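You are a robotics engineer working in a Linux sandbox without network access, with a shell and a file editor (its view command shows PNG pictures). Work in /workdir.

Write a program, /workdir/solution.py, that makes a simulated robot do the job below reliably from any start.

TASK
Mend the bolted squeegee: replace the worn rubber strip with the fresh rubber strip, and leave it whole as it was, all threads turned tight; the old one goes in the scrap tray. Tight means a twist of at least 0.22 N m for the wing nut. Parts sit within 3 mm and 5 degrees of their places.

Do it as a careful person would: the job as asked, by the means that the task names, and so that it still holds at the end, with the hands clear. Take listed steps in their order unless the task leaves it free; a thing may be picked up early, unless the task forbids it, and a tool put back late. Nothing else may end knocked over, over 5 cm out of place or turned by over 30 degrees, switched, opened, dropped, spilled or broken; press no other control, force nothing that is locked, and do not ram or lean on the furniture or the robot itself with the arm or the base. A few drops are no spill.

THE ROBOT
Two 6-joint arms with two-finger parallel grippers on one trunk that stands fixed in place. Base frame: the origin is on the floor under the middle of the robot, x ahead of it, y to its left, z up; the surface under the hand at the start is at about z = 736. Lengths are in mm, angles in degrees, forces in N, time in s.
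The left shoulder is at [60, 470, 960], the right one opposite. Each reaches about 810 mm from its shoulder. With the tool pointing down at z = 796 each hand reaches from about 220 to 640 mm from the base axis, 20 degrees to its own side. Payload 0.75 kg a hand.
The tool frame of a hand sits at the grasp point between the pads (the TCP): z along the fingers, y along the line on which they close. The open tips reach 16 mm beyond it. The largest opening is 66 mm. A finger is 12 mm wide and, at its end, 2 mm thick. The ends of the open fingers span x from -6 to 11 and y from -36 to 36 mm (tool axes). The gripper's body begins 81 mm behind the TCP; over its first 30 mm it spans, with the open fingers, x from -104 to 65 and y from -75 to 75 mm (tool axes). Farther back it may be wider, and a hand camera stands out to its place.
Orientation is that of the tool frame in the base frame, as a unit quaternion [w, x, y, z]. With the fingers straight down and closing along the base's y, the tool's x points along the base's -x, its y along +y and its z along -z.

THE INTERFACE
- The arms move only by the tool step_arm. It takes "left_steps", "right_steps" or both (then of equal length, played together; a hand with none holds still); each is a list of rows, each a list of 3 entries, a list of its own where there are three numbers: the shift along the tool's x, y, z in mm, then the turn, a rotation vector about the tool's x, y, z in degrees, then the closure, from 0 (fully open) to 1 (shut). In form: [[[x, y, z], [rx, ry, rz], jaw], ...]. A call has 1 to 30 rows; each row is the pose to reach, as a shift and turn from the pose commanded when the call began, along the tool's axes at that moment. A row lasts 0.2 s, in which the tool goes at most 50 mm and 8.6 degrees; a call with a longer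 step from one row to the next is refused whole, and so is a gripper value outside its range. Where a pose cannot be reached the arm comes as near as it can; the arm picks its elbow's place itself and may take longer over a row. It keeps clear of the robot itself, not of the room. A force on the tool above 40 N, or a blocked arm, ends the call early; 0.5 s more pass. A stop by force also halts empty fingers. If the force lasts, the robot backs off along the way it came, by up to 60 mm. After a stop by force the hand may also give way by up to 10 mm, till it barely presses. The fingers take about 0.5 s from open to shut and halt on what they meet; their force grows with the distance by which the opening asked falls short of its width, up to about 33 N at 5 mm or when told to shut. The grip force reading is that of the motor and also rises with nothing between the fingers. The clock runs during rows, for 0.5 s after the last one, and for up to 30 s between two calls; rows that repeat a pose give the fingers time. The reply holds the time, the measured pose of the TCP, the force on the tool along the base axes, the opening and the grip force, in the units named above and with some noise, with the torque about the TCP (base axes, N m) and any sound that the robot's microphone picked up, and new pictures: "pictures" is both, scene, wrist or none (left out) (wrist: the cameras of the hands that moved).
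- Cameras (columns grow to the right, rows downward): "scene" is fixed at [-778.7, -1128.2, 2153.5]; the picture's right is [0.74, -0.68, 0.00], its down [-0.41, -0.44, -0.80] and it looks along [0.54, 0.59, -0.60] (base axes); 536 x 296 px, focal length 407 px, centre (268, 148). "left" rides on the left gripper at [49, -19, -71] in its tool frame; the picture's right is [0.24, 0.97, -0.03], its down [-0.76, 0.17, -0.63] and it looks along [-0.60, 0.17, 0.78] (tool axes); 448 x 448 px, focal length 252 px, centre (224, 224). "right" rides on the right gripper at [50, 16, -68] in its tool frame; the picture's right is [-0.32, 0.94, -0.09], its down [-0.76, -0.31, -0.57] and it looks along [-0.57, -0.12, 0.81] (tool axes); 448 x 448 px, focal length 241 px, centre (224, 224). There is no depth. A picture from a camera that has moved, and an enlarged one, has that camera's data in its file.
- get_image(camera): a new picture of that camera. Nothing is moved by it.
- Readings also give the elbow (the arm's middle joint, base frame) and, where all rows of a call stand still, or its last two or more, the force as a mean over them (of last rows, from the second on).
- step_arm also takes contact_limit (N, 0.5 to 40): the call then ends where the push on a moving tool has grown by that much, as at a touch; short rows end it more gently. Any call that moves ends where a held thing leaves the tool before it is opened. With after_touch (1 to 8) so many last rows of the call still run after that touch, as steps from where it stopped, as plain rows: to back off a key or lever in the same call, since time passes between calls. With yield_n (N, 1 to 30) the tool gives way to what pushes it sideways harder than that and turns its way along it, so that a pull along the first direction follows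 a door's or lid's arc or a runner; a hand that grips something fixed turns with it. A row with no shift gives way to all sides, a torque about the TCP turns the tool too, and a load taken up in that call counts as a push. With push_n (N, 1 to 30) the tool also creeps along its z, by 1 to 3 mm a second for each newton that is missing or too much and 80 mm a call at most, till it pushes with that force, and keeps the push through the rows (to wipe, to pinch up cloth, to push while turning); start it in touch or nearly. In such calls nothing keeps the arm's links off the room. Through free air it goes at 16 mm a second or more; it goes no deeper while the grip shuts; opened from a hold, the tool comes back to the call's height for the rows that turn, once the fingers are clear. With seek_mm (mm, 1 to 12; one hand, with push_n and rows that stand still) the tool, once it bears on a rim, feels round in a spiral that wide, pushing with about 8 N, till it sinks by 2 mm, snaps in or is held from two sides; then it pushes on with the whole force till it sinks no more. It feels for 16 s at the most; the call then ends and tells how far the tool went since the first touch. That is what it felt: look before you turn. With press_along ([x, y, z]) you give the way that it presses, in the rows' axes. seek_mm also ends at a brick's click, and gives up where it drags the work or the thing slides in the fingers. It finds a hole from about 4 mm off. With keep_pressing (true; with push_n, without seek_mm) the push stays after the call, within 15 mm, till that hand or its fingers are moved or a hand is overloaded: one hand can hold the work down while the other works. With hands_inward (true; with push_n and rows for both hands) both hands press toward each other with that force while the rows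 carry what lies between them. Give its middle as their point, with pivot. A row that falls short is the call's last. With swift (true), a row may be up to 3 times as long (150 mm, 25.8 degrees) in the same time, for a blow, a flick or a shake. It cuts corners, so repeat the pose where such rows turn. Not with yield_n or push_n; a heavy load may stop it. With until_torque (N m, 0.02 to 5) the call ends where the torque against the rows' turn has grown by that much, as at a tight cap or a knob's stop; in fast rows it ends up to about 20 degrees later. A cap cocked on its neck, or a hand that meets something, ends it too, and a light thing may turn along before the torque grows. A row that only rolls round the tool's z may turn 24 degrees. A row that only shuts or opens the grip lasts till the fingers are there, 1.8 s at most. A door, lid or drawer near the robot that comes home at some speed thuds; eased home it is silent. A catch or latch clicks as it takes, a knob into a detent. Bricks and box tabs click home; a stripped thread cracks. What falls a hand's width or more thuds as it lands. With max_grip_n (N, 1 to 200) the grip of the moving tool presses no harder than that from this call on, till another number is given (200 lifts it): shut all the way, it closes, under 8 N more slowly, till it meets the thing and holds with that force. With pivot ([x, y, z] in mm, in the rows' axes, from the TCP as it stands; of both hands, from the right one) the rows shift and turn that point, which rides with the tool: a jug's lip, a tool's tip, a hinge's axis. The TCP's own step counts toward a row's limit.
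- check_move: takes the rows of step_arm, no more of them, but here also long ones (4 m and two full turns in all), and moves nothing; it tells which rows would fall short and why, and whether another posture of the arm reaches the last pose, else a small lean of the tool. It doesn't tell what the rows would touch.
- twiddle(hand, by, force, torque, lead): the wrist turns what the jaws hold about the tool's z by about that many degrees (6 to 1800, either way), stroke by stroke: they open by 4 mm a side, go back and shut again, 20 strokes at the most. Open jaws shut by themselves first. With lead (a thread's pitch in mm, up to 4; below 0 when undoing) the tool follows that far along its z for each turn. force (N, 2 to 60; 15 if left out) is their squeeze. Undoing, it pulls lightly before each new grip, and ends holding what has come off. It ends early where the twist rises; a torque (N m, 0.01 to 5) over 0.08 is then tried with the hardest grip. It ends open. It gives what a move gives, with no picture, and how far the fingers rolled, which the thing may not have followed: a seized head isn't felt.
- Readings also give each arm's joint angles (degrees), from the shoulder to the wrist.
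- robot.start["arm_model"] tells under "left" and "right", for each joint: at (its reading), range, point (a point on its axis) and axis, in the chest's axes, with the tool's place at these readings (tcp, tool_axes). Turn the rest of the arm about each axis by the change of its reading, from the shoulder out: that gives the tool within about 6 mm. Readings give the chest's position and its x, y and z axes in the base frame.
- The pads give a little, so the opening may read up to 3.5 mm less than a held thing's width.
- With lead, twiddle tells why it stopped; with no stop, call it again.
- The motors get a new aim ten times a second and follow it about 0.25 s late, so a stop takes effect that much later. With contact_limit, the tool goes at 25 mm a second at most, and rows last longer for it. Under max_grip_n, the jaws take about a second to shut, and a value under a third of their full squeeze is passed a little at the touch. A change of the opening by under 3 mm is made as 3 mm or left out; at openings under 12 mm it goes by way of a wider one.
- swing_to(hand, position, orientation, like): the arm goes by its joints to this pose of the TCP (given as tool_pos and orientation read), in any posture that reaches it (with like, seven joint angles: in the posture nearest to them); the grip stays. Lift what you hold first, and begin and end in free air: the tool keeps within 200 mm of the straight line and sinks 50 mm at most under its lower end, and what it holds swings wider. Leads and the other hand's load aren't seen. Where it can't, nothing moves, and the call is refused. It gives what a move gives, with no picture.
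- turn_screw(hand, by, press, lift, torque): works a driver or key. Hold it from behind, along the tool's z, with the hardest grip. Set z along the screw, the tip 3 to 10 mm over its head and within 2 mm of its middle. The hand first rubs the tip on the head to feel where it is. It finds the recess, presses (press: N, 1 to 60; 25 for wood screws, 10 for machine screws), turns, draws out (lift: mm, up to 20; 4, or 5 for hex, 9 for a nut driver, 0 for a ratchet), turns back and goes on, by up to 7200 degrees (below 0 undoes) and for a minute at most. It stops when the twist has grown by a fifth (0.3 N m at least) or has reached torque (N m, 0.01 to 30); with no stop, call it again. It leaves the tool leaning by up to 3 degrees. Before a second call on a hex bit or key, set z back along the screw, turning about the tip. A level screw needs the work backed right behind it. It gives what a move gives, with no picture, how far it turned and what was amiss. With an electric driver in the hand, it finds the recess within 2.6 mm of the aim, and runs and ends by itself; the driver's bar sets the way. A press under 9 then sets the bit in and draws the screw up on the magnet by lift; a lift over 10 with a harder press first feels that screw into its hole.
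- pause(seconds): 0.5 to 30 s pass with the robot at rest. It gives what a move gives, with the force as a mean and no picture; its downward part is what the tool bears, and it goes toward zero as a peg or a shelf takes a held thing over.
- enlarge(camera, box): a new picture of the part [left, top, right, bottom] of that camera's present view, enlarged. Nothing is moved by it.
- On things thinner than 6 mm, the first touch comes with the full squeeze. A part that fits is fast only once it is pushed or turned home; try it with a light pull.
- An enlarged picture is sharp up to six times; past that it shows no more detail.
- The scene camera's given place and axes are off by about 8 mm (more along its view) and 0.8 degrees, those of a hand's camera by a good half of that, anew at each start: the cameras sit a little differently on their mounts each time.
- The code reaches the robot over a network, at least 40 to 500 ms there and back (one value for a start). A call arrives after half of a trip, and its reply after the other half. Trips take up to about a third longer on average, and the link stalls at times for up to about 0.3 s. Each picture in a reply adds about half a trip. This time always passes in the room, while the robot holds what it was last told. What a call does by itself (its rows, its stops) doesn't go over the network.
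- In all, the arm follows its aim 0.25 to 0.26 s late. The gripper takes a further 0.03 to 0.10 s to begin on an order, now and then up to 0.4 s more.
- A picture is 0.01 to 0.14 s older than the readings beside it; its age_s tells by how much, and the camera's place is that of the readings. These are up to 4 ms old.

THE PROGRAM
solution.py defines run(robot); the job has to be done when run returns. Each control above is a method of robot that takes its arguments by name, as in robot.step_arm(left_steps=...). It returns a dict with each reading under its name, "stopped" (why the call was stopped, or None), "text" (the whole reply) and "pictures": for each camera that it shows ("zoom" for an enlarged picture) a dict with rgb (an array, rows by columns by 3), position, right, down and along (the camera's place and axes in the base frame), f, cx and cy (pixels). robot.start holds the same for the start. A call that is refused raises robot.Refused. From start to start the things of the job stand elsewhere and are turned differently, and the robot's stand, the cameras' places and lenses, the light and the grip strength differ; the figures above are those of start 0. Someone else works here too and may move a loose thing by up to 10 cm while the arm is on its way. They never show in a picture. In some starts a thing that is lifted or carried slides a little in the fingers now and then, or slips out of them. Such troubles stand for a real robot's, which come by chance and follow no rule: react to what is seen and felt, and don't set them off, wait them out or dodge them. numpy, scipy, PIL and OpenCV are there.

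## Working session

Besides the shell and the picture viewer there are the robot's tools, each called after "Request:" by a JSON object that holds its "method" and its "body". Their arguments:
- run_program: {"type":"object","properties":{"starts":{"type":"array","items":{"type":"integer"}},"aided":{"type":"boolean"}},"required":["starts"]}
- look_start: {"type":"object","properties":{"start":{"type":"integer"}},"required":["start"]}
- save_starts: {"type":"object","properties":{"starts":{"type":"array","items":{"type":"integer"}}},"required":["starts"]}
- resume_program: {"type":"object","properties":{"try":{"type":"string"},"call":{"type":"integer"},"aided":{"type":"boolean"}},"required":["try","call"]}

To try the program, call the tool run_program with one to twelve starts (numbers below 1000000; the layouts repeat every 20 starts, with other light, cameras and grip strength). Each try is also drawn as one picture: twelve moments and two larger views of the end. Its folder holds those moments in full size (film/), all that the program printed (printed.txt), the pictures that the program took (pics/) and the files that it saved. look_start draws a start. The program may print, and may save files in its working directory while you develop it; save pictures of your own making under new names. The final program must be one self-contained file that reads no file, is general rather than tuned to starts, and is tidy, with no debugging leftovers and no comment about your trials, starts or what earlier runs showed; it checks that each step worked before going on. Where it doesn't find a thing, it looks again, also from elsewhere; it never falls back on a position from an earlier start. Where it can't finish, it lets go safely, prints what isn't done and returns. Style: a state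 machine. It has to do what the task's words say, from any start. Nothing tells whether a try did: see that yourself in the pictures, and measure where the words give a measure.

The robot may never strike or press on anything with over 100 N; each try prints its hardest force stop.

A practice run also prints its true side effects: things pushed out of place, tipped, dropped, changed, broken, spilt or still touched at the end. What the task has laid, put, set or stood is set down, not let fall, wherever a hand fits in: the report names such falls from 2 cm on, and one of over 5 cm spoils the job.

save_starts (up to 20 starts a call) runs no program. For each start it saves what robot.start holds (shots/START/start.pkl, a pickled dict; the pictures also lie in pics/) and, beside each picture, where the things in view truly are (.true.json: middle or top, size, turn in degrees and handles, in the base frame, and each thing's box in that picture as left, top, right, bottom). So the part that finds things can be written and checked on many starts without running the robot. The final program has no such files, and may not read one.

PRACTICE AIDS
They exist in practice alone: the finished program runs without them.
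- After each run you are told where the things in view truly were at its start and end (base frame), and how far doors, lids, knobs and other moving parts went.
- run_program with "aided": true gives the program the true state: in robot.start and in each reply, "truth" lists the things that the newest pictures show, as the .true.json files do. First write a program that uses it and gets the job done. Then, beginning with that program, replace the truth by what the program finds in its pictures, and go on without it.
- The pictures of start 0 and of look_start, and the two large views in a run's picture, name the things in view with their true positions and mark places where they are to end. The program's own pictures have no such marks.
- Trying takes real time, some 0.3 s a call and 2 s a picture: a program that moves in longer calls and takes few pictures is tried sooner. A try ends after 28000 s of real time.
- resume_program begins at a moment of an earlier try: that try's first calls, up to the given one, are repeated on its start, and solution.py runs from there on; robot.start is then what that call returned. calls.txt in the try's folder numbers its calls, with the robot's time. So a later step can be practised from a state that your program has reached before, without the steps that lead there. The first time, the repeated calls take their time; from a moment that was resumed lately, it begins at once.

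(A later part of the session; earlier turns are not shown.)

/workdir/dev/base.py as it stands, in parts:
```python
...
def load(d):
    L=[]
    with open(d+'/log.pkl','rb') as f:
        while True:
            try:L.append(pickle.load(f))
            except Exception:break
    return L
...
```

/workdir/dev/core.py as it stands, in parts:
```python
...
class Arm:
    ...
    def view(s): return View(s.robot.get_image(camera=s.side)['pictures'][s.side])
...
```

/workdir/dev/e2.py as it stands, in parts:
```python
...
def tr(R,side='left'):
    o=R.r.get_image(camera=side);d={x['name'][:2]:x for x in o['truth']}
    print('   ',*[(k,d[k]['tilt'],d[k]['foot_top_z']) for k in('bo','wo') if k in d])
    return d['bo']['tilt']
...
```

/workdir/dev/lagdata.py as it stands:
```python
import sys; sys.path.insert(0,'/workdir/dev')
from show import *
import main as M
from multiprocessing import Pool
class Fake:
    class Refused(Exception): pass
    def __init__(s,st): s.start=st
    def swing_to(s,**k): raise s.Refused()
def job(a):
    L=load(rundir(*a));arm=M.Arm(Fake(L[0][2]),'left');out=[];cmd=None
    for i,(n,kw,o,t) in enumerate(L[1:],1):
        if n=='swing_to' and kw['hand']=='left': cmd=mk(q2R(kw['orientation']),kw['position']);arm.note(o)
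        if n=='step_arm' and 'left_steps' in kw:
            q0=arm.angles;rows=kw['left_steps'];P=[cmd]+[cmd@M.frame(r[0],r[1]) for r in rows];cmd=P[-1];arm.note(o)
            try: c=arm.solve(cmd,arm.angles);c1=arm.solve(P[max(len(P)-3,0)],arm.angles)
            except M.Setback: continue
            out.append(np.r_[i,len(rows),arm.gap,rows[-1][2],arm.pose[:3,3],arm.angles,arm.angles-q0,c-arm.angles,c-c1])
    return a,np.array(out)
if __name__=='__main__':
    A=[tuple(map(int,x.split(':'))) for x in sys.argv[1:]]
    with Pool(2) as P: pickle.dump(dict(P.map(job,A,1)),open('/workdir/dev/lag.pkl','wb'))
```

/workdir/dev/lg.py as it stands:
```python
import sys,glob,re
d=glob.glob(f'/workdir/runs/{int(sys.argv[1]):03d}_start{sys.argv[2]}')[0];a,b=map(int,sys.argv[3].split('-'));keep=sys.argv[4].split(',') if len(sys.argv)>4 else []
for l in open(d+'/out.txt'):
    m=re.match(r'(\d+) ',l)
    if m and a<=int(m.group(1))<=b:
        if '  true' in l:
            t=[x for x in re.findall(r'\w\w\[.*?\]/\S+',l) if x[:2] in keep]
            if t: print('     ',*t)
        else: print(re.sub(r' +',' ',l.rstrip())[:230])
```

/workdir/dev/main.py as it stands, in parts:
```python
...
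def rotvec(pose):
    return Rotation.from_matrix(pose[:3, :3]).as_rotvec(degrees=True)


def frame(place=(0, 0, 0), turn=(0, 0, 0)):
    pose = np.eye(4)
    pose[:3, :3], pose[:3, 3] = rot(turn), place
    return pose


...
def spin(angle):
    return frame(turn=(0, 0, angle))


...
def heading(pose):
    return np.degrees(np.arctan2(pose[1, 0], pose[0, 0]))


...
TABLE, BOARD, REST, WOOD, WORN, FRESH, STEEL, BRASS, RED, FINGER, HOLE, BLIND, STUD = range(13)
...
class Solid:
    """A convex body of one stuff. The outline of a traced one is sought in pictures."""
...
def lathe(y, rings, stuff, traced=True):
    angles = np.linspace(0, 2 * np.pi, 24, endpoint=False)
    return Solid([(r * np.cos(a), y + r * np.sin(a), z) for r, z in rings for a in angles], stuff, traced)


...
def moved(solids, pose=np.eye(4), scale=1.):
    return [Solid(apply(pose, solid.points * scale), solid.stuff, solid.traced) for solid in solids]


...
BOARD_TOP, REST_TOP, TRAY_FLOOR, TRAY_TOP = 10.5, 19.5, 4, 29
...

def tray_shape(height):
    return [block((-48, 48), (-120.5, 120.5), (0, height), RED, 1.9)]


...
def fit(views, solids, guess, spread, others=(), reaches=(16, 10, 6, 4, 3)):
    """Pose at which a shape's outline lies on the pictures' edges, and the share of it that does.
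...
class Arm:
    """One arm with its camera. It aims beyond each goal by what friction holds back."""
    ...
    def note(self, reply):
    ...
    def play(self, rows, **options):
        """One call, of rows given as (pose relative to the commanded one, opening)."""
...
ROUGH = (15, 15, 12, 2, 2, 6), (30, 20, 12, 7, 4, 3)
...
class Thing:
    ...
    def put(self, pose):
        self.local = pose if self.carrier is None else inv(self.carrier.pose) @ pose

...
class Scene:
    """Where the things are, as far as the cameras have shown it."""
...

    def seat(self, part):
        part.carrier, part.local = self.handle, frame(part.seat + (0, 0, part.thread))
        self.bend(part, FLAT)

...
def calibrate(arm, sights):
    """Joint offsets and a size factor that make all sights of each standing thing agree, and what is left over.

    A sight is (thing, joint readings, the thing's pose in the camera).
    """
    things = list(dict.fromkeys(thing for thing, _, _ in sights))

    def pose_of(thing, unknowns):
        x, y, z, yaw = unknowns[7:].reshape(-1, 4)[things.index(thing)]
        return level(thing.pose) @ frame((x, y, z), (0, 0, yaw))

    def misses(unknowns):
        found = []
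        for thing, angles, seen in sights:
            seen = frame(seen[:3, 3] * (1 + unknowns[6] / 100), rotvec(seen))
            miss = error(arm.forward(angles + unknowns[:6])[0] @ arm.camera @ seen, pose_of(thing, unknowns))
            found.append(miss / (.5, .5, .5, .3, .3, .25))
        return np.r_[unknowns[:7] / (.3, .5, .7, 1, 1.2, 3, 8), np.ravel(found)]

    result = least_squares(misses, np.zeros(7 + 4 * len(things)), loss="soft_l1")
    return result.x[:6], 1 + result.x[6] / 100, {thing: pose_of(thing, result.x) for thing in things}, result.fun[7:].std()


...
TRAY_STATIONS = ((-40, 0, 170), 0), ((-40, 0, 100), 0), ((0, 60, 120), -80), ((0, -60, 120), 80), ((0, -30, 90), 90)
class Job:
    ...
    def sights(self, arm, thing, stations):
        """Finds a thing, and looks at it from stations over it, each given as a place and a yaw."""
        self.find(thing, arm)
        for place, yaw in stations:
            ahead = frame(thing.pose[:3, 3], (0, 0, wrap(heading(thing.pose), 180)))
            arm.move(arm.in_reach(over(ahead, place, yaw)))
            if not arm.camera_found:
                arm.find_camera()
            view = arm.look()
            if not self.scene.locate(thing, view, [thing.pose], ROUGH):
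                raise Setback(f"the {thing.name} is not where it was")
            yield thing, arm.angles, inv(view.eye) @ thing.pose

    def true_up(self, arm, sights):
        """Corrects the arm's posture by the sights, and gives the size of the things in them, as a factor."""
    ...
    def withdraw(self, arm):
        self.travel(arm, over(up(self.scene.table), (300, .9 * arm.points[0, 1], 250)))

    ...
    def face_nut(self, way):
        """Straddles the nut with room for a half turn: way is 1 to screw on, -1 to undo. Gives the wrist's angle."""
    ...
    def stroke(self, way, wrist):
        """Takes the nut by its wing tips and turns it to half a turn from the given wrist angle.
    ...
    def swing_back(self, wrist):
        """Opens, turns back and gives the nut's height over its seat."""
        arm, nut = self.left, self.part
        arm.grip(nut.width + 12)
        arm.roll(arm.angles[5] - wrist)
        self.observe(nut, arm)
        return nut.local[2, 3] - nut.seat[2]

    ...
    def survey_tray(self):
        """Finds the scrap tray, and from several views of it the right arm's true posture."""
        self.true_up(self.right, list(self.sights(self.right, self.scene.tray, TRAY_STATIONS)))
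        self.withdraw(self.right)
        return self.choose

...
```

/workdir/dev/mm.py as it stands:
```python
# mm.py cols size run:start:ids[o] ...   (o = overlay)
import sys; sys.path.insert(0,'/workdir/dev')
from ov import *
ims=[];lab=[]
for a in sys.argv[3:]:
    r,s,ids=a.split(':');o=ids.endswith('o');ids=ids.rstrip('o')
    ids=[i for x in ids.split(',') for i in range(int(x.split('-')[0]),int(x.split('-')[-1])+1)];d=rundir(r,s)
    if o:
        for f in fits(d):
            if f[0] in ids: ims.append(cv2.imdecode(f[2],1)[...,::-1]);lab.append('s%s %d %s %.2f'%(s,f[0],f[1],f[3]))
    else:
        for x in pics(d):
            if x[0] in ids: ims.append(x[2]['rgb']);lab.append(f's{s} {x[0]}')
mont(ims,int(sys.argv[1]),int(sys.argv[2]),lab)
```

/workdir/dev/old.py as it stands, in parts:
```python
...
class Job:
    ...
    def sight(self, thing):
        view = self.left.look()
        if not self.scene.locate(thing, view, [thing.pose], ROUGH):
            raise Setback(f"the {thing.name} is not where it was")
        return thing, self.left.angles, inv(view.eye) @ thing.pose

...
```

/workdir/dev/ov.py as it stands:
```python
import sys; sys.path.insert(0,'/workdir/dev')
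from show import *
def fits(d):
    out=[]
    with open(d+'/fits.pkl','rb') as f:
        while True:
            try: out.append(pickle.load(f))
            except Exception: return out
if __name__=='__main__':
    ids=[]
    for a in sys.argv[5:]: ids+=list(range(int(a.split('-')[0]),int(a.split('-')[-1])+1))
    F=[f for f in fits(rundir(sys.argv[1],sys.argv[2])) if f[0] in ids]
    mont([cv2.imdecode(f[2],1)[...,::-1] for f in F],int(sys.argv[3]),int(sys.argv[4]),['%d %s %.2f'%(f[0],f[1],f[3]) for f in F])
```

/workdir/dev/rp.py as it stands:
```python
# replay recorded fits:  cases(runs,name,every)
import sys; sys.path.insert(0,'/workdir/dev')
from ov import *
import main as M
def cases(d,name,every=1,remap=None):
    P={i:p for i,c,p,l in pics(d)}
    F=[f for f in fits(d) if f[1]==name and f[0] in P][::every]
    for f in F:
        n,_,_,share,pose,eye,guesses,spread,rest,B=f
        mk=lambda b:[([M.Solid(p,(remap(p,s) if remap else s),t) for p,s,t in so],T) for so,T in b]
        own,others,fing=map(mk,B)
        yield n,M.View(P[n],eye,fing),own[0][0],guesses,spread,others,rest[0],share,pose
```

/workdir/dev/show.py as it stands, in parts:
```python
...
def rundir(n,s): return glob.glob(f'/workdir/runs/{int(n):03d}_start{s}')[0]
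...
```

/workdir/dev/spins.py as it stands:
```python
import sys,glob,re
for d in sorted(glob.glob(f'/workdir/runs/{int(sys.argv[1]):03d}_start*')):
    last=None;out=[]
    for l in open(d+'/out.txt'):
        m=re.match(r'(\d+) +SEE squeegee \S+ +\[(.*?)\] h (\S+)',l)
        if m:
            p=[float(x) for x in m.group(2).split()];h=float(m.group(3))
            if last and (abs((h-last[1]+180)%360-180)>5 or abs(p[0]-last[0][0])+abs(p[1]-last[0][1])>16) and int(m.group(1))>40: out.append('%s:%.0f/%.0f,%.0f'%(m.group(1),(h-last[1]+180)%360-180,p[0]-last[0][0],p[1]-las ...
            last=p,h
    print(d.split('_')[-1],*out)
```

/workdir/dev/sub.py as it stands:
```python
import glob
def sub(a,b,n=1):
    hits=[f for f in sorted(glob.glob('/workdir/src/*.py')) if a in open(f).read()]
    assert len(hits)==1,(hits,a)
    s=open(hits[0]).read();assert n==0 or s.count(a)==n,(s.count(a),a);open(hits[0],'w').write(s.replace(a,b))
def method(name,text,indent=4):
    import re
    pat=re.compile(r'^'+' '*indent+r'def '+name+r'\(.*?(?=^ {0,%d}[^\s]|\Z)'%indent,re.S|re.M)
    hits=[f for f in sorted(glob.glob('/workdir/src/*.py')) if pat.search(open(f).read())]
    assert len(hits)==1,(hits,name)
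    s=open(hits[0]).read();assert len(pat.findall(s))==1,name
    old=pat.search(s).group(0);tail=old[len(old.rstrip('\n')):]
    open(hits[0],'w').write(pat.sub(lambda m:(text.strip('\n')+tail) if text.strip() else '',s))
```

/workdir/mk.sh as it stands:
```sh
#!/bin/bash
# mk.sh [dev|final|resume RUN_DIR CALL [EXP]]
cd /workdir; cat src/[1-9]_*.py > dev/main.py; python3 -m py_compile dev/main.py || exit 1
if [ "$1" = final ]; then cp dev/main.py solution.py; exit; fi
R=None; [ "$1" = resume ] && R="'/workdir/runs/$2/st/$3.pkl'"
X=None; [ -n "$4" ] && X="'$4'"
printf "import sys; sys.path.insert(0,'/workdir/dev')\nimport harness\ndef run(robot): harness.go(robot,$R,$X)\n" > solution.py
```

View /workdir/pics/m.png

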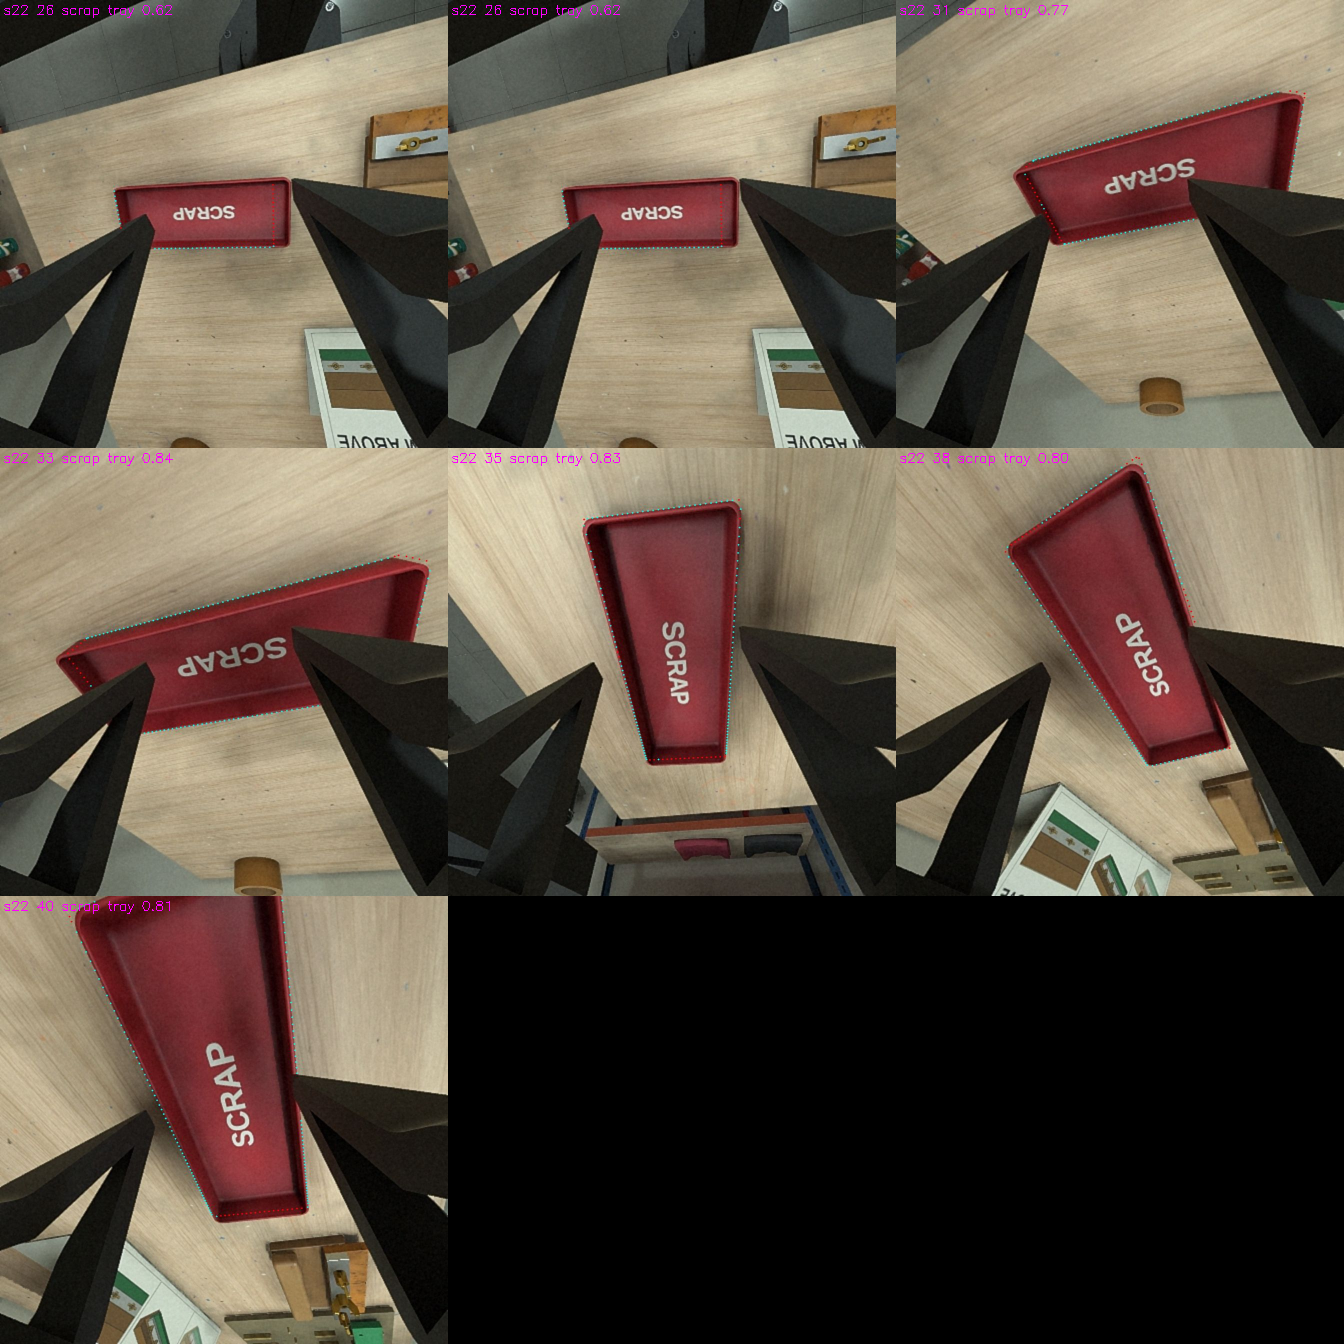

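```bash
cd /workdir && python3 - <<'E'
import json,glob
for d in sorted(glob.glob('shots/*'),key=lambda x:int(x.split('/')[-1]))[:20]:
    T={}
    for f in glob.glob(d+'/pics/*.true.json'):
        j=json.load(open(f))
        for x in (j if isinstance(j,list) else j.get('things',j)): T[x['name']]=x
    print(d,*[T[k].get('size') for k in('scrap tray','scrap','fresh rubber strip','squeegee parts board') if k in T])
E
```

```text
shots/0 [234.0, 98.0, 28.0] [229.0, 92.0] [203.0, 49.0, 9.0] [244.0, 315.0, 20.0]
shots/1 [236.0, 93.0, 30.0] [230.0, 87.0] [210.0, 50.0, 9.0] [252.0, 326.0, 21.0]
shots/2 [247.0, 94.0, 30.0] [241.0, 88.0] [203.0, 49.0, 9.0] [243.0, 314.0, 20.0]
shots/3 [247.0, 93.0, 30.0] [241.0, 87.0] [188.0, 45.0, 8.0] [226.0, 292.0, 19.0]
shots/4 [233.0, 93.0, 29.0] [227.0, 88.0] [189.0, 45.0, 9.0] [227.0, 293.0, 19.0]
shots/5 [234.0, 94.0, 29.0] [229.0, 88.0] [197.0, 47.0, 9.0] [236.0, 305.0, 20.0]
shots/6 [240.0, 100.0, 29.0] [235.0, 94.0] [186.0, 45.0, 8.0] [223.0, 288.0, 19.0]
shots/7 [245.0, 94.0, 29.0] [239.0, 88.0] [209.0, 50.0, 9.0] [251.0, 324.0, 21.0]
shots/8 [234.0, 97.0, 30.0] [229.0, 91.0] [189.0, 45.0, 9.0] [227.0, 293.0, 19.0]
shots/9 [250.0, 92.0, 28.0] [244.0, 87.0] [198.0, 47.0, 9.0] [237.0, 306.0, 20.0]
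shots/10 [233.0, 93.0, 28.0] [228.0, 87.0] [206.0, 49.0, 9.0] [247.0, 319.0, 21.0]
shots/11 [237.0, 96.0, 29.0] [232.0, 91.0] [190.0, 45.0, 9.0] [227.0, 294.0, 19.0]
shots/12 [246.0, 98.0, 30.0] [240.0, 92.0] [208.0, 50.0, 9.0] [250.0, 323.0, 21.0]
shots/13 [249.0, 93.0, 30.0] [243.0, 87.0] [208.0, 50.0, 9.0] [250.0, 322.0, 21.0]
shots/14 [245.0, 100.0, 28.0] [239.0, 94.0] [188.0, 45.0, 8.0] [225.0, 291.0, 19.0]
shots/15 [237.0, 100.0, 29.0] [231.0, 94.0] [190.0, 45.0, 9.0] [227.0, 294.0, 19.0]
shots/16 [244.0, 98.0, 29.0] [238.0, 92.0] [215.0, 51.0, 10.0] [257.0, 333.0, 21.0]
shots/17 [244.0, 96.0, 29.0] [239.0, 90.0] [207.0, 50.0, 9.0] [249.0, 321.0, 21.0]
shots/18 [250.0, 100.0, 30.0] [244.0, 94.0] [202.0, 48.0, 9.0] [242.0, 313.0, 20.0]
shots/19 [239.0, 94.0, 29.0] [233.0, 88.0] [213.0, 51.0, 10.0] [256.0, 331.0, 21.0]
```

```bash
cd /workdir && cat > dev/p1.py <<'E'
from sub import *
method('tray_shape','''
def tray_shape(height, length=241.):
    posts = [lathe(y * (length / 2 - 6), [(5.5, 0), (6, 1), (6, height - 1), (5, height)], RED).points + (42 * x, 0, 0)
             for x, y in product((-1, 1), repeat=2)]
    return [Solid(np.vstack(posts), RED)]
''',0)
sub("yield thing, arm.angles, inv(view.eye) @ thing.pose","yield thing, arm.angles, view, thing.pose")
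sub("A sight is (thing, joint readings, the thing's pose in the camera).","A sight is (thing, joint readings, view, the thing's pose by that view).")
sub("things = list(dict.fromkeys(thing for thing, _, _ in sights))","things = list(dict.fromkeys(sight[0] for sight in sights))")
sub("""        for thing, angles, seen in sights:
            seen = frame(seen[:3, 3] * (1 + unknowns[6] / 100), rotvec(seen))
""","""        for thing, angles, view, pose in sights:
            seen = inv(view.eye) @ pose
            seen[:3, 3] *= 1 + unknowns[6] / 100
""")
sub('''    def seat(self, part):''','''    def find_length(self, sights):
        """Sees how long the tray is for its width, and gives its sights anew."""
        def refit(length):
            self.tray.shape = tray_shape(TRAY_TOP, length)
            return [fit([view], self.tray.shape, pose, ROUGH[0]) for _, _, view, pose in sights]

        length = max(np.arange(220, 266, 2.5), key=lambda length: sum(share for _, share in refit(length)))
        return [(*sight[:3], pose) for sight, (pose, _) in zip(sights, refit(length))]

    def seat(self, part):''')
sub("""        self.true_up(self.right, list(self.sights(self.right, self.scene.tray, TRAY_STATIONS)))
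        self.withdraw(self.right)
""","""        scene, arm, tray = self.scene, self.right, self.scene.tray
        sights = scene.find_length(list(self.sights(arm, tray, TRAY_STATIONS)))
        tray.shape = moved(tray.shape, scale=self.true_up(arm, sights))
        self.withdraw(arm)
""")
E
cd dev && python3 p1.py && cd .. && ./mk.sh dev; cat > dev/t22.py <<'E'
from rp import *
from lagdata import Fake
import time
np.set_printoptions(precision=1,suppress=True)
for s in (34,36,39,21,22,23,24,25,27,29):
    d=rundir(30,s);L=load(d);arm=M.Arm(Fake(L[0][2]),'right');sc=M.Scene();S=[]
    for n,v,so,g,sp,oth,re,sh,pose in cases(d,'scrap tray'):
        if re==M.ROUGH[1]:
            k=max(i for i in range(n) if 'right_steps' in L[i][1]);arm.note(L[k][2]);arm.camera=inv(arm.pose)@v.eye
            S.append((sc.tray,arm.angles,v,pose));sc.tray.put(pose)
            if len(S)==5: break
    t=time.time();S=sc.find_length(S);o,f,P,r=M.calibrate(arm,S)
    T=[x for x in L[n][2]['truth'] if x['name']=='scrap tray'][0]
    print(s,o,round(f,3),round(r,2),np.ptp(sc.tray.shape[0].points,axis=0)*f,T['size'],P[sc.tray][:3,3],T['centre'],T['foot_top_z'],round(time.time()-t,1))
E
cd dev; python3 t22.py
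```

```text
34 [-0.  -0.5 -1.  -1.7 -0.7 -1.6] 1.043 1.81 [100.1 247.7  30.2] [245.0, 100.0, 28.0] [363.3 -92.9 737.1] [352.0, -89.0, 746.0] [732.0, 760.0] 1.5
36 [-0.   0.2 -0.2  0.5 -2.   2.3] 1.016 1.42 [ 97.6 244.   29.5] [244.0, 98.0, 29.0] [451.4 -60.4 743.1] [445.0, -63.0, 760.0] [746.0, 775.0] 1.6
39 [ 0.   0.6 -0.1  0.4 -0.1  0.3] 0.978 1.72 [ 93.9 242.2  28.4] [239.0, 94.0, 29.0] [461.3 -77.9 733.1] [463.0, -79.0, 755.0] [741.0, 770.0] 1.5
21 [-0.   0.1 -0.4  2.5  0.1 -3.7] 0.952 1.6 [ 91.4 238.1  27.6] [236.0, 93.0, 30.0] [ 468.1 -258.2  730.1] [469.0, -267.0, 745.0] [730.0, 760.0] 1.5
22 [ 0.  -0.2 -0.1 -1.5 -0.2  0.3] 0.984 1.42 [ 94.5 248.5  28.5] [247.0, 94.0, 30.0] [ 432.8 -256.8  738.5] [429.0, -253.0, 752.0] [737.0, 767.0] 1.6
23 [-0.  -0.3 -0.1  0.1  0.9 -3.6] 0.947 2.17 [ 91.  244.   27.5] [247.0, 93.0, 30.0] [ 443.8 -139.4  735.6] [445.0, -141.0, 750.0] [735.0, 765.0] 1.6
24 [-0.  -0.8  0.8 -0.5  2.  -2.9] 0.97 1.22 [ 93.2 232.9  28.1] [233.0, 93.0, 29.0] [ 450.7 -197.7  743.1] [459.0, -194.0, 755.0] [741.0, 770.0] 1.6
25 [ 0.  -0.2  0.5  3.4  0.7 -1.3] 0.978 1.92 [ 93.9 234.8  28.4] [234.0, 94.0, 29.0] [404.6 -59.9 744. ] [415.0, -68.0, 764.0] [750.0, 779.0] 1.6
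27 [ 0.  -0.5  0.2  0.7 -0.6  2.5] 0.975 2.61 [ 93.6 243.6  28.3] [245.0, 94.0, 29.0] [ 508.8 -184.2  746.3] [507.0, -186.0, 760.0] [745.0, 774.0] 1.4
29 [ 0.  -0.3 -0.6  0.7 -1.8  0.8] 0.969 1.4 [ 93.  251.9  28.1] [250.0, 92.0, 28.0] [ 474.8 -148.7  741.4] [464.0, -153.0, 754.0] [740.0, 768.0] 1.6
```

```bash
cd /workdir && python3 dev/lg.py 30 34 26-37 | cut -c1-150; python3 dev/lg.py 30 21 665-682 | cut -c1-150;python3 dev/lg.py 30 34 632-650 | cut -c1-150;  python3 dev/mm.py 4 336 30:34:30-37o 30:21:675-682o 30:34:636-637o 30:25:765-770o
```

```text
26 SEE squeegee 0.93 [332. 176.7 720. ] h 13.3 d [-1.8 4. 0.3 -0.3 0.3 -0.2]
27 l move [318.9 231.8 836. ] err [-0.1 0.1 0.7 0. 0. -0. ] q5 76
28 l move [400. 180. 976.] err [ 0.2 0. 2.1 -0.3 0.1 -0.2] q5 36
29 SEE fresh strip 0.28 FAIL [207.5 373.5 722.7] h -167.0 d [ -7.1 -1.6 -23.8 0. -0.4 3. ]
30 l move [400. 180. 976.] err [-0.2 -0.7 -0.2 -0. 0.3 0.1] q5 87
31 SEE fresh strip 0.41 FAIL [356.4 148.3 771.8] h 13.4 d [11.8 9.5 25.3 0.5 0.6 3.4]
32 l move [400. 420. 976.] err [ 0.1 -1.1 0.7 0.1 -0. -0.1] q5 7
33 SEE fresh strip 0.67 FAIL [235.9 460.3 728.7] h 10.4 d [-10.1 2.7 -17.8 2. -0.3 0.4]
34 l move [400. 420. 976.] err [ 0.4 -0.3 0.4 -0.3 -0.2 -0.1] q5 55
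35 SEE fresh strip 0.71 [228.1 456.2 732. ] h 10.6 d [ -6.2 -1.3 -14.5 1.2 0.5 0.6]
35 SEE fresh strip 0.71 [228. 456.2 731.9] h 10.5 d [-0. -0. -0.1 0.1 0.1 -0.1]
36 l move [289.2 451.2 841.9] err [ 1.2 -0.5 0.7 0.2 -0.1 -0. ] q5 15
37 SEE fresh strip 0.10 FAIL [237.5 458.4 737.5] h 10.2 d [ 9.5 2.2 5.6 0.2 -0.5 -0.3]
37 !!! SETBACK survey the fresh strip is not where it was
37 === STATE recover None
668 l move [384.8 58.8 795.2] err [-0.3 -0.9 -0.9 -0.3 -0. 0.1] q5 -75
669 SEE squeegee 0.87 [398.6 55.2 724.1] h -36.0 d [-2. 1.7 -1.3 0. 0.1 1.1]
671 SEE worn strip 0.91 [398.8 56.9 777.6] h -35.6 d [ 0.5 0.8 -0.4 0.7 0.2 0.1] loc [ 5.7 12.9 18.4]
671 === STATE hand_over worn strip
672 r grip 66 66.1
673 r move [ 300. -330. 974.1] err [ 0.3 -0.7 1.3 -0.1 -0.2 0.4] q5 34
674 l move [385.1 59.7 824.1] err [-1. 0.8 -2. 0.2 0.2 -0.1] q5 -75
675 l move [350. 120. 904.1] err [ 0.7 0.4 0.1 -0.1 -0.1 -0.2] q5 -75
677 l move [350. 120. 904.1] err [-0.7 0.9 0.1 -0.3 0.1 -0.2] q5 -70
678 l move [350. 0. 904.1] err [-1.5 0.7 -1. -0.1 -0.1 -0. ] q5 -65
679 SEE worn strip 0.83 [345.3 -18.7 892.3] h -121.7 d [-0.4 0.3 0.2 -0.2 0.1 0.2] loc [ 6.2 12.7 18.1]
680 r move [ 321.3 -143.8 905.6] err [-0.8 0.6 0.5 0.4 -0.1 0.1] q5 -71
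681 r move [322.2 -93.8 905.3] err [ 0.1 -0.4 2. -0. -0.3 -0.1] q5 -69
682 SEE worn strip 0.08 FAIL [334.1 -11.5 893.2] h -8.2 d [-11.2 7.3 0.9 -0.2 -3.1 0.4] loc [ 6.2 12.7 18.1]
682 !!! SETBACK hand_over the right hand does not see the worn strip
682 === STATE recover worn strip
632 l move [349.5 119.9 909.6] err [ 0.1 1.1 -2.4 -0.1 0.2 0.1] q5 -64
633 l move [300. 422.9 979.3] err [ 0.7 0.3 0.2 -0. 0.1 -0.1] q5 16
633 === STATE scrap worn strip
634 r move [362.2 -88.7 907.9] err [-0.4 1. 0.2 -0. -0. 0.1] q5 -38
635 r move [432.1 -87.6 837.9] err [-0.4 0.6 0.4 0.1 -0.1 -0.2] q5 -44
636 SEE scrap tray 0.00 FAIL [362.2 -93. 726.4] h -179.1 d [ 0. 0. 0. 0. 0. -0.]
637 SEE scrap tray 0.00 FAIL [362.2 -93. 726.4] h -179.1 d [ 0. 0. 0. 0. 0. -0.]
637 !!! SETBACK scrap the scrap tray is not where it was
637 === STATE recover worn strip
638 r move [432.6 -88.1 837.5] err [-0.5 -0.5 -0.6 -0.1 0.1 0. ] q5 -44
639 l grip 66 65.7
640 l move [299.4 422.7 979.1] err [ 0.3 -0. -0. 0. -0. 0. ] q5 16
641 r move [362.2 -93. 969.3] err [-1.4 0.9 0.4 0.2 0.3 0.1] q5 49
642 SEE scrap tray 0.70 [431.3 -14.3 721.9] h 90.5 d [13.9 -0.1 -7.5 0.3 -0.3 10.5]
642 SEE scrap tray 0.70 [431.4 -14. 722. ] h -89.2 d [ 0. 0.2 0.1 -0. 0.2 0.3]
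642 === STATE scrap worn strip
643 r move [413.8 -40.5 903.4] err [-0.8 1.1 0.1 -0.1 -0.1 0.2] q5 51
644 r move [436.7 -84. 833.4] err [-0.7 1.3 0.3 0.2 -0.2 -0.2] q5 46
645 SEE scrap tray 0.00 FAIL [431.4 -14. 722. ] h -89.2 d [ 0. 0. 0. 0. 0. -0.]
646 SEE scrap tray 0.00 FAIL [431.4 -14. 722. ] h -89.2 d [ 0. 0. 0. 0. 0. -0.]
646 !!! SETBACK scrap the scrap tray is not where it was
646 === STATE give_up worn strip
646 === STATE scrap worn strip
647 r move [413.8 -40.5 903.4] err [-1.5 1.4 1.1 0.1 -0.1 0.2] q5 51
648 r move [436.7 -84. 833.4] err [-0.5 1. 1.4 0.1 -0.2 -0.1] q5 46
649 SEE scrap tray 0.00 FAIL [431.4 -14. 722. ] h -89.2 d [ 0. 0. 0. 0. 0. -0.]
650 SEE scrap tray 0.00 FAIL [431.4 -14. 722. ] h -89.2 d [ 0. 0. 0. 0. 0. -0.]
650 !!! SETBACK scrap the scrap tray is not where it was
```

View /workdir/pics/m.png

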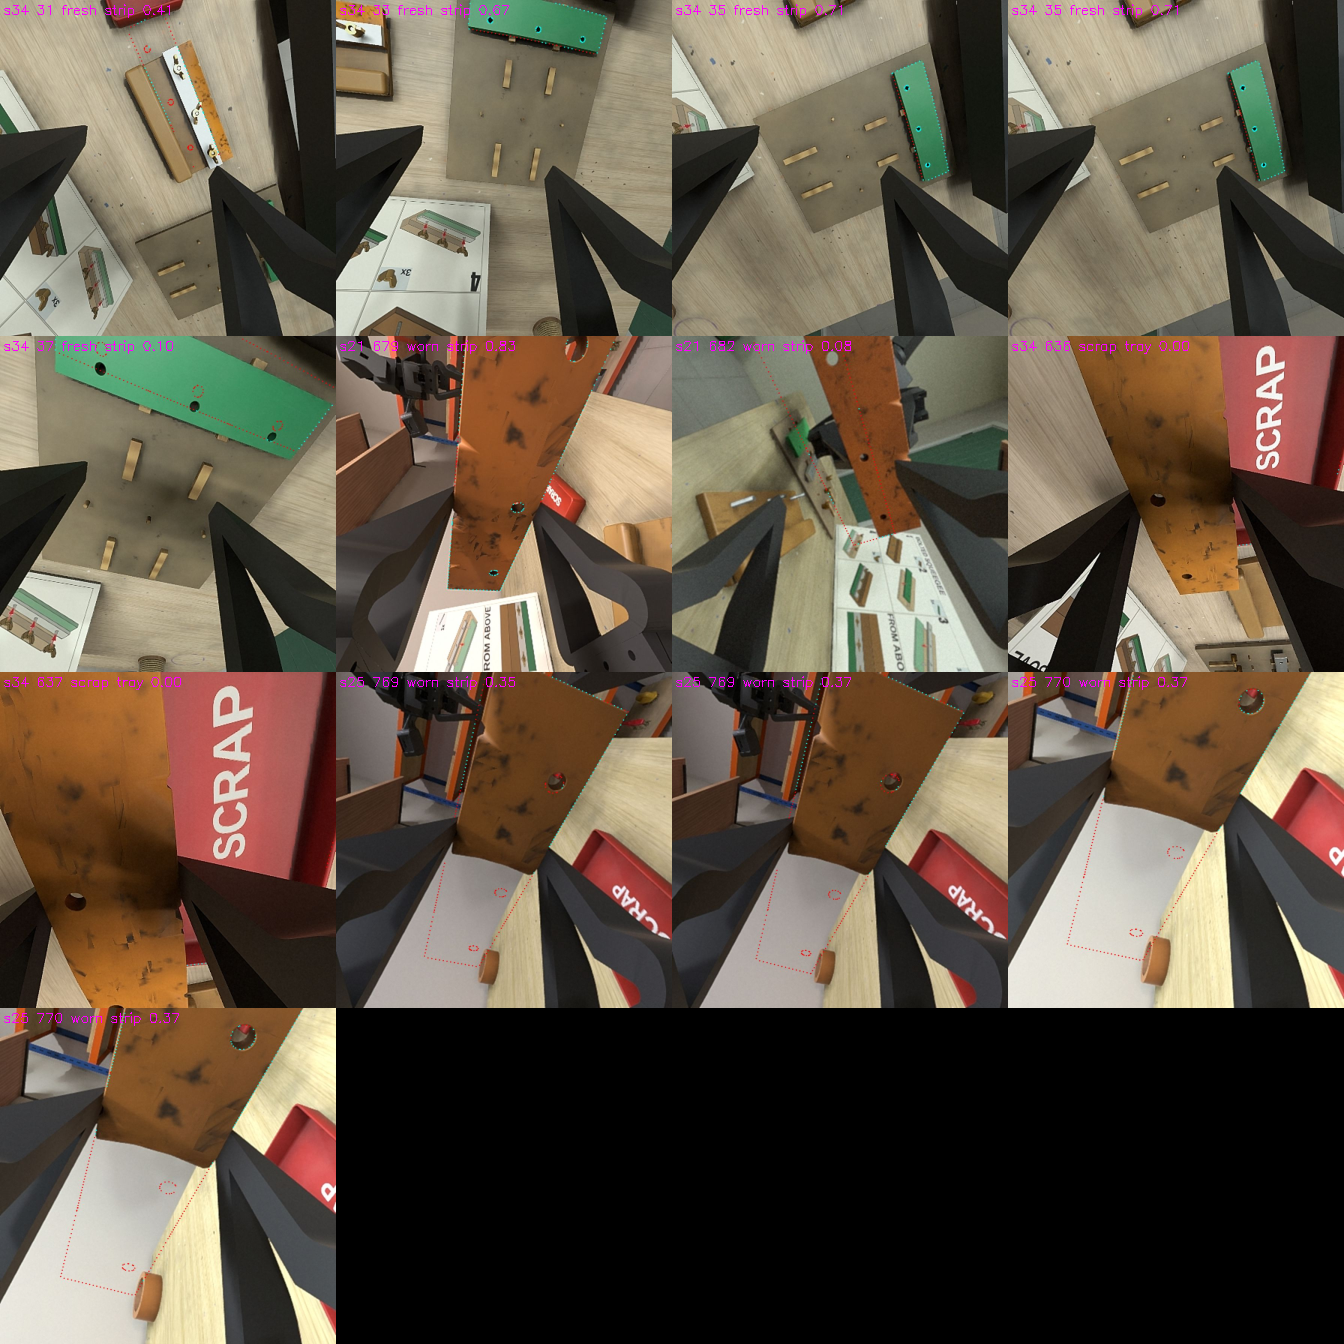

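```bash
cd /workdir && python3 dev/lg.py 30 25 48-300 | grep 'SEE wing\|STATE\|SETB' | sed 's/SEE wing nut//; s/d \[.*\] loc/loc/' | cut -c1-100 | head -40; python3 dev/lg.py 30 39 928-950 wi | cut -c1-150; python3 dev/lg.py 30 24 763-768 wi | cut -c1-150
```

```text
49 === STATE unscrew wing nut
53  0.80 [332.2 263.9 777.9] h 16.7 loc [-0.1 69.3 28.1]
56  0.76 [331.6 263.6 778. ] h 16.1 loc [-0.4 69.2 27.5]
66  0.79 [331.7 263.8 777.9] h -62.4 loc [-0.5 69.2 27.5]
75  0.75 [331.5 263.8 778. ] h -163.3 loc [-0.7 69.1 27.6]
82  0.72 [331.4 263.4 778.2] h -164.5 loc [-0.7 69.1 28. ]
89  0.77 [331.3 263.5 778.7] h -165.9 loc [-0.8 69. 28.6]
98  0.82 [331.7 262.9 779.3] h -163.2 loc [-0.7 69. 29.1]
107  0.79 [331.4 263.6 779.8] h -165.2 loc [-0.8 69. 29.5]
115  0.81 [331.4 263.8 780. ] h -166.4 loc [-0.8 69.1 30. ]
123  0.84 [331. 263.9 781. ] h -167.3 loc [-0.8 69.1 30.5]
133  0.82 [331.2 263.7 781.4] h -163.8 loc [-0.8 69. 30.9]
140  0.83 [330.9 263.9 781.8] h -165.6 loc [-0.7 69.1 31.5]
147  0.90 [331.2 264.4 782.3] h -166.4 loc [-0.7 69.1 32. ]
157  0.87 [331. 264.5 782.6] h -164.7 loc [-0.4 69.3 32.1]
166  0.87 [331.2 264.5 782.6] h -165.3 loc [-0.4 69.4 32.4]
173  0.84 [331. 264.5 782.8] h -166.6 loc [-0.4 69.4 32.3]
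183  0.84 [331.5 264.3 782.6] h -163.4 loc [-0.4 69.4 32.3]
190  0.86 [331.3 264.8 782.7] h -164.9 loc [-0.3 69.4 32.3]
198  0.82 [330.8 265.2 783.1] h -165.8 loc [-0.4 69.5 32.3]
205  0.87 [330.8 265.1 782.6] h -166.5 loc [-0.5 69.5 32.1]
215  0.83 [330.8 265.5 782.9] h -164.9 loc [-0.5 69.5 32.1]
222  0.83 [330.6 265.5 782.5] h -165.3 loc [-0.6 69.6 32. ]
231  0.86 [330.7 265.7 782.9] h -166.1 loc [-0.6 69.5 32.1]
239  0.85 [330.6 265.5 782.6] h -166.8 loc [-0.5 69.4 32. ]
249  0.83 [331.2 265.7 782.7] h -164.8 loc [-0.3 69.5 32. ]
256  0.80 [330.8 265.7 782.7] h -166.2 loc [-0.3 69.5 32. ]
266  0.82 [330.9 265.8 782.7] h -165.0 loc [-0.5 69.5 32. ]
271 !!! SETBACK unscrew the wing nut does not come up its stud
271 === STATE recover wing nut
275 === STATE unscrew wing nut
278  0.81 [331.1 264.9 782.4] h -165.2 loc [-0.4 69.7 32. ]
281  0.81 [330.4 265.2 781.7] h -165.1 loc [-0.4 69.5 32.3]
289  0.84 [330.1 265.4 782.1] h 176.1 loc [-0.7 69.5 32.8]
298  0.82 [329.5 264.7 782.3] h 176.2 loc [-0.8 69.1 32.9]
928 roll -47 q5 138 tw -0.06 -0.14 [389.1 386.8 790.2] 48.4
      wi[383, 373, 783]/110/0 wi[495, 478, 764]/-87/0 wi[518, 436, 764]/-98/0
929 SEE squeegee 0.74 [356.6 314.2 738.8] h -25.0 d [-6.5 2.3 0. -0.1 0. -3.6]
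929 SEE wing nut 0.86 [387.8 382.4 769.5] h 21.7 d [-0.4 0.3 -0.1 -0. 0. 3. ] loc [-0.5 74.9 30.7]
929 === STATE pick wing nut
930 l move [389.1 386.8 839.3] err [-0.1 -0.5 -0.4 -0.2 0.1 -0.6] q5 139
931 l move [531. 536.4 839.3] err [-0.3 -1.3 2.1 0.1 -0.2 -0. ] q5 -15
932 l move [531. 536.4 803.7] err [-0. -1.4 1.3 -0.1 -0.1 0.1] q5 -15
      wi[383, 373, 783]/110/0 wi[495, 478, 764]/-87/0 wi[518, 436, 764]/-98/0
933 SEE wing nut 0.08 FAIL [530.6 536.7 748.4] h -147.2 d [-0.4 0.2 -0.2 -0. -0. 0.3]
934 SEE wing nut 0.04 FAIL [530.7 536.3 748.5] h 151.9 d [-0.3 -0.1 -0.1 0. -0. -0.6]
934 !!! SETBACK pick the wing nut is not where it was
934 === STATE recover wing nut
935 r grip 59 58.9
936 r move [ 300. -423.1 989.3] err [ 1.2 -0.3 -0. -0.1 -0. -0.1] q5 10
937 l grip 51 51.1
938 l move [531. 537.8 839.3] err [-1.3 -0.6 -2.8 -0. 0.4 -0.1] q5 -14
939 l move [480. 536.4 859.3] err [ 0.5 -1.8 0.5 -0.2 -0.1 -0.4] q5 -6
      wi[383, 373, 783]/110/0 wi[495, 478, 764]/-87/0 wi[518, 436, 764]/-98/0
940 SEE wing nut 0.30 FAIL [581.2 573.6 756.2] h 160.8 d [ 0.1 -2.7 -0.7 0.2 0.6 0.8]
941 l move [480. 536.4 859.3] err [ 0.1 -0.8 0.1 -0.2 0. -0. ] q5 41
      wi[383, 373, 783]/110/0 wi[495, 478, 764]/-87/0 wi[518, 436, 764]/-98/0
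942 SEE wing nut 0.83 [497.3 490.7 748.2] h 3.7 d [-0.2 -0.4 -1.6 -2.3 -2.8 -6.3]
942 SEE wing nut 0.84 [497.4 490.5 748. ] h -176.4 d [ 0.1 -0.2 -0.1 0.1 -0.1 -0.1]
942 === STATE pick wing nut
943 l move [496.2 491.5 839.3] err [-0.2 -0.7 -1.8 -0.1 -0.1 -0.5] q5 -1
944 l move [496.2 491.5 803.1] err [ 0.1 0.4 0.8 0.1 -0.3 -0. ] q5 -1
      wi[383, 373, 783]/110/0 wi[495, 478, 764]/-87/0 wi[518, 436, 764]/-98/0
945 SEE wing nut 0.87 [498.2 491.4 748.6] h -175.6 d [0.8 0.9 0.6 2.5 2.4 0.9]
946 l move [498. 491.2 793.7] err [-0.4 -1.1 1. -0.1 -0.1 -0.1] q5 3
947 l move [498. 491.2 773.7] err [0.8 0.1 0.4 0.1 0. 0. ] q5 3
      wi[383, 373, 783]/110/0 wi[495, 478, 764]/-87/0 wi[518, 436, 764]/-98/0
948 SEE wing nut 0.89 [497.9 491.6 749.5] h -175.6 d [-0.3 0.2 0.9 0. 1.6 -0. ]
950 l settle 2 [-0.1 -0.6 0.8 -0.1 0. 0.1]
      wi[586, 453, 761]/-93/0 wi[582, 377, 761]/87/0 wi[577, 300, 761]/-93/0
763 SEE squeegee 0.85 [342.4 146.3 735.6] h 4.3 d [ 0.1 0.4 -0.5 0.2 -0.3 0.1]
763 === STATE pick wing nut
764 l move [582.7 443.9 836.6] err [ 0.7 -1.4 -0.2 0. 0.2 0.3] q5 -7
765 l move [582.7 443.9 801.2] err [ 1.4 -1.1 0.4 -0.2 -0.2 0.1] q5 -6
      wi[530, 409, 761]/-96/0 wi[582, 377, 761]/87/0 wi[577, 300, 761]/-93/0
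766 SEE wing nut 0.05 FAIL [582.9 444. 747.2] h 134.9 d [ 0.2 0.1 0.1 -0. 0. -0.1]
767 SEE wing nut 0.00 FAIL [582.8 443.9 747.2] h 95.4 d [ 0.1 0.1 0. -0. 0. 0.4]
767 !!! SETBACK pick the wing nut is not where it was
767 === STATE recover wing nut
768 r grip 52 52.2
```

```bash
cd /workdir && python3 dev/spins.py 30; python3 dev/lg.py 30 24 950-975 wi | cut -c1-130; python3 dev/lg.py 30 24 1095-1126 bo | cut -c1-110
```

```text
start21
start22
start23
start24 70:6/-8,-4 1132:-128/-2,-2 1156:-10/-1,4
start25 859:-25/-66,-119 881:-1/42,-0
start27
start29
start34
start36 70:3/12,-24 871:-18/-26,-5 898:0/31,-3 1157:-1/19,-1
start39 93:-4/9,12
950 l move [323.4 164.2 811.7] err [-0.6 -1.7 0.2 -0.1 -0.1 -0.2] q5 100
      wi[335, 235, 778]/37/0 wi[332, 171, 801]/146/0 wi[577, 300, 761]/-93/0
951 SEE wing nut 0.73 [323.7 165.9 787.8] h -125.4 d [-0. -0.1 -0.1 -0.5 -0.2 0.1] loc [ 0.1 0.3 23.8]
      wi[335, 235, 778]/37/0 wi[332, 171, 801]/146/0 wi[577, 300, 761]/-93/0
952 SEE squeegee 0.93 [322.7 163.5 736.9] h -4.7 d [-0.5 -0.8 0.7 0. -0.7 -0.5]
953 l move [323. 163.3 803.5] err [-1.1 -0.9 -0.2 -0. -0. -0.2] q5 99
958 l settle 5 [ 0.1 -0.2 -0. 0.3 -0.4 0.2]
      wi[335, 235, 778]/37/0 wi[331, 168, 794]/145/0 wi[577, 300, 761]/-93/0
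959 SEE wing nut 0.74 [322.5 163.7 779.6] h -126.3 d [ 0. 0. -0.1 0.1 0.1 0. ] loc [ 0. 0.3 23.9]
959 SEE squeegee 0.93 [322.4 163.9 736. ] h -4.8 d [-0.3 0.3 -0.8 0.1 -0.6 -0. ]
      wi[335, 235, 778]/37/0 wi[331, 168, 794]/145/0 wi[577, 300, 761]/-93/0
960 SEE wing nut 0.74 [322.5 163.6 779.7] h -126.4 d [-0. -0.1 0.1 -0.1 0. -0.1] loc [ 0.1 0.3 23.9]
960 SEE squeegee 0.93 [322.4 163.9 736. ] h -4.7 d [ 0. 0. -0. 0.1 -0.6 0. ]
961 l move [322.6 163.6 799.7] err [ 0.3 -2.1 1.5 -0.2 -0.2 -0.2] q5 100
965 l settle 4 [ 0. -0.1 -0. 0.6 -0.3 0.2]
966 l move [322.6 163.6 797.3] err [-2.2 0.4 -0.7 0. 0.1 -0.2] q5 100
967 l move [322.6 163.6 794.8] err [-2.5 0.8 -2.8 0.3 0.2 -0.1] q5 100
968 l move [322.6 163.6 792.4] err [-2.7 0.9 -5.3 0.4 0.4 0.2] q5 99
969 press 4.0 [325.4 162.5 797.7]
971 roll 239 q5 -139 tw 0.12 0.14 [324.2 162.6 797.6] 31.1
972 press 0 [323.9 163.1 797.2]
973 l move [323.9 163.1 803.7] err [ 0.3 -0.2 1.1 -0.1 -0.1 0. ] q5 -139
      wi[335, 235, 778]/37/0 wi[332, 168, 794]/-93/1 wi[577, 300, 761]/-93/0
974 SEE squeegee 0.72 FAIL [323.3 163.9 737.4] h -4.7 d [ 0.9 0. 1.5 -0.3 -0.3 0.1]
974 SEE squeegee 0.72 [323.3 163.9 737.5] h -4.7 d [ 0.9 0. 1.5 -0.2 -0.3 0. ]
974 !!! SETBACK fit_on the wing nut does not go onto the studs
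974 === STATE recover wing nut
975 r grip 52 52.2
      bo[357, 173, 760]/-96/0
1095 SEE squeegee 0.91 [321.3 170.2 735.3] h -7.4 d [ 0.2 -0.3 -0.1 -0.1 -0.9 -0.2]
1095 SEE wing nut 0.84 [320.4 171.1 765.5] h -4.0 d [-0.5 0.8 -0.5 0. -0. -0.3] loc [-0.6 0.7 30.2]
1096 l settle 1 [-0.3 -0.3 0.8 -0.6 -0.4 0.2]
1097 l grip 0 31.1
1098 press 4.0 [321. 170.7 788.6]
1099 roll 179 q5 -138 tw 0.08 0.08 [320.1 171.2 787.9] 31.1
1100 press 0 [320. 171.4 787.9]
1101 l grip 44 44.0
1102 roll -179 q5 41 tw -0.03 -0.09 [319.9 171.7 787.9] 44.0
      bo[357, 173, 760]/-96/0
1103 SEE squeegee 0.91 [321.1 170.7 735.3] h -7.7 d [ 0.3 -0.3 0.1 -0.1 -1. -0.3]
1103 SEE wing nut 0.83 [320.2 171.7 765.1] h -1.2 d [-0.4 0.9 -0.4 0. 0. 3. ] loc [-0.6 0.8 29.8]
1104 l settle 1 [ 0.1 -0.5 1.2 -0.6 -0.5 0.1]
1105 roll -3 q5 43 tw -0.12 -0.16 [320. 171.9 787.8] 44.0
1106 l grip 0 31.1
1107 press 4.0 [320.1 172.1 787.7]
1109 roll 182 q5 -138 tw -0.04 0.03 [319.3 173.4 786.7] 31.1
1110 press 0 [319.3 173.5 786.7]
1111 l grip 44 44.0
1112 roll -180 q5 40 tw -0.05 -0.14 [319.1 173.9 786.8] 44.0
      bo[355, 175, 760]/-97/0
1113 SEE squeegee 0.92 [319.8 172.7 735.3] h -8.5 d [-0.9 1. 0. -0.2 -0.9 -0.8]
1113 SEE wing nut 0.88 [319. 173.6 764.5] h -3.6 d [-0.4 0.9 -0.6 -0. 0. -1.5] loc [-0.5 0.8 29.2]
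1118 l settle 5 [-0.1 0.3 -0.1 0.4 -0.2 0.1]
1119 l grip 0 31.1
1120 press 4.0 [319.6 172.7 788.5]
1121 roll 179 q5 -137 tw 0.33 0.37 [318.8 173.1 788. ] 31.1
1122 press 0 [318.7 173.3 788. ]
1123 l grip 44 44.0
1124 roll -178 q5 41 tw -0.07 -0.14 [319.3 173.8 787.9] 44.0
      bo[307, 158, 760]/135/0
1125 SEE squeegee 0.05 FAIL [320.2 175.2 735.4] h -7.4 d [ 0.7 1.6 0.1 -0. -0. 1.1]
1125 SEE squeegee 0.09 FAIL [320.2 172.6 735.6] h 4.4 d [ 0.8 -1.1 0.3 0. 0. -0.1]
1126 SEE squeegee 0.05 FAIL [319.6 173.7 735.4] h -7.4 d [0.2 0.1 0.1 0. 0.1 1.2]
1126 SEE squeegee 0.06 FAIL [318.8 172.6 734.9] h 3.3 d [-0.7 -1. -0.4 0. 0. -1.2]
1126 !!! SETBACK screw_on the wing nut is not where it was
1126 === STATE recover wing nut
```

```bash
cd /workdir && grep 'STATE' runs/030_start24/out.txt | tail -12 | tr '\n' ';'; cat > dev/e5.py <<'E'
from main import *
import main as M
def go(j,R):
    s,L=j.scene,j.left
    nut=j.part
    wrist=j.face_nut(1)
    roll=L.roll
    lim=[0]
    def r2(angle,step=23.5):
        if angle<150: return roll(angle,step)
        angle=min(angle,179.9)
        try: L.play([(spin(a),L.opening) for a in np.linspace(0,angle,int(angle/step)+2)[1:]],until_torque=lim[0])
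        except Setback as e: print('STOP',e)
        print('LIM',lim[0],'q5',round(L.angles[5]),round(L.torque,2))
    L.roll=r2
    for k in range(15):
        lim[0]=(.03,.05,.08)[k%3] if nut.local[2,3]>29.9 else .08
        j.stroke(1,wrist)
        print('H',j.swing_back(wrist),heading(s.handle.pose))
E

```

```text
784 === STATE fit_on wing nut;811 === STATE screw_on wing nut;937 === STATE pick wing nut;947 === STATE fit_on wing nut;974 === STATE recover wing nut;977 === STATE fit_on wing nut;1012 === STATE screw_on wing nut;1126 === STATE recover wing nut;1134 === STATE screw_on wing nut;1156 === STATE pick wing nut;1168 === STATE fit_on wing nut;1214 === STATE give_up wing nut;
```

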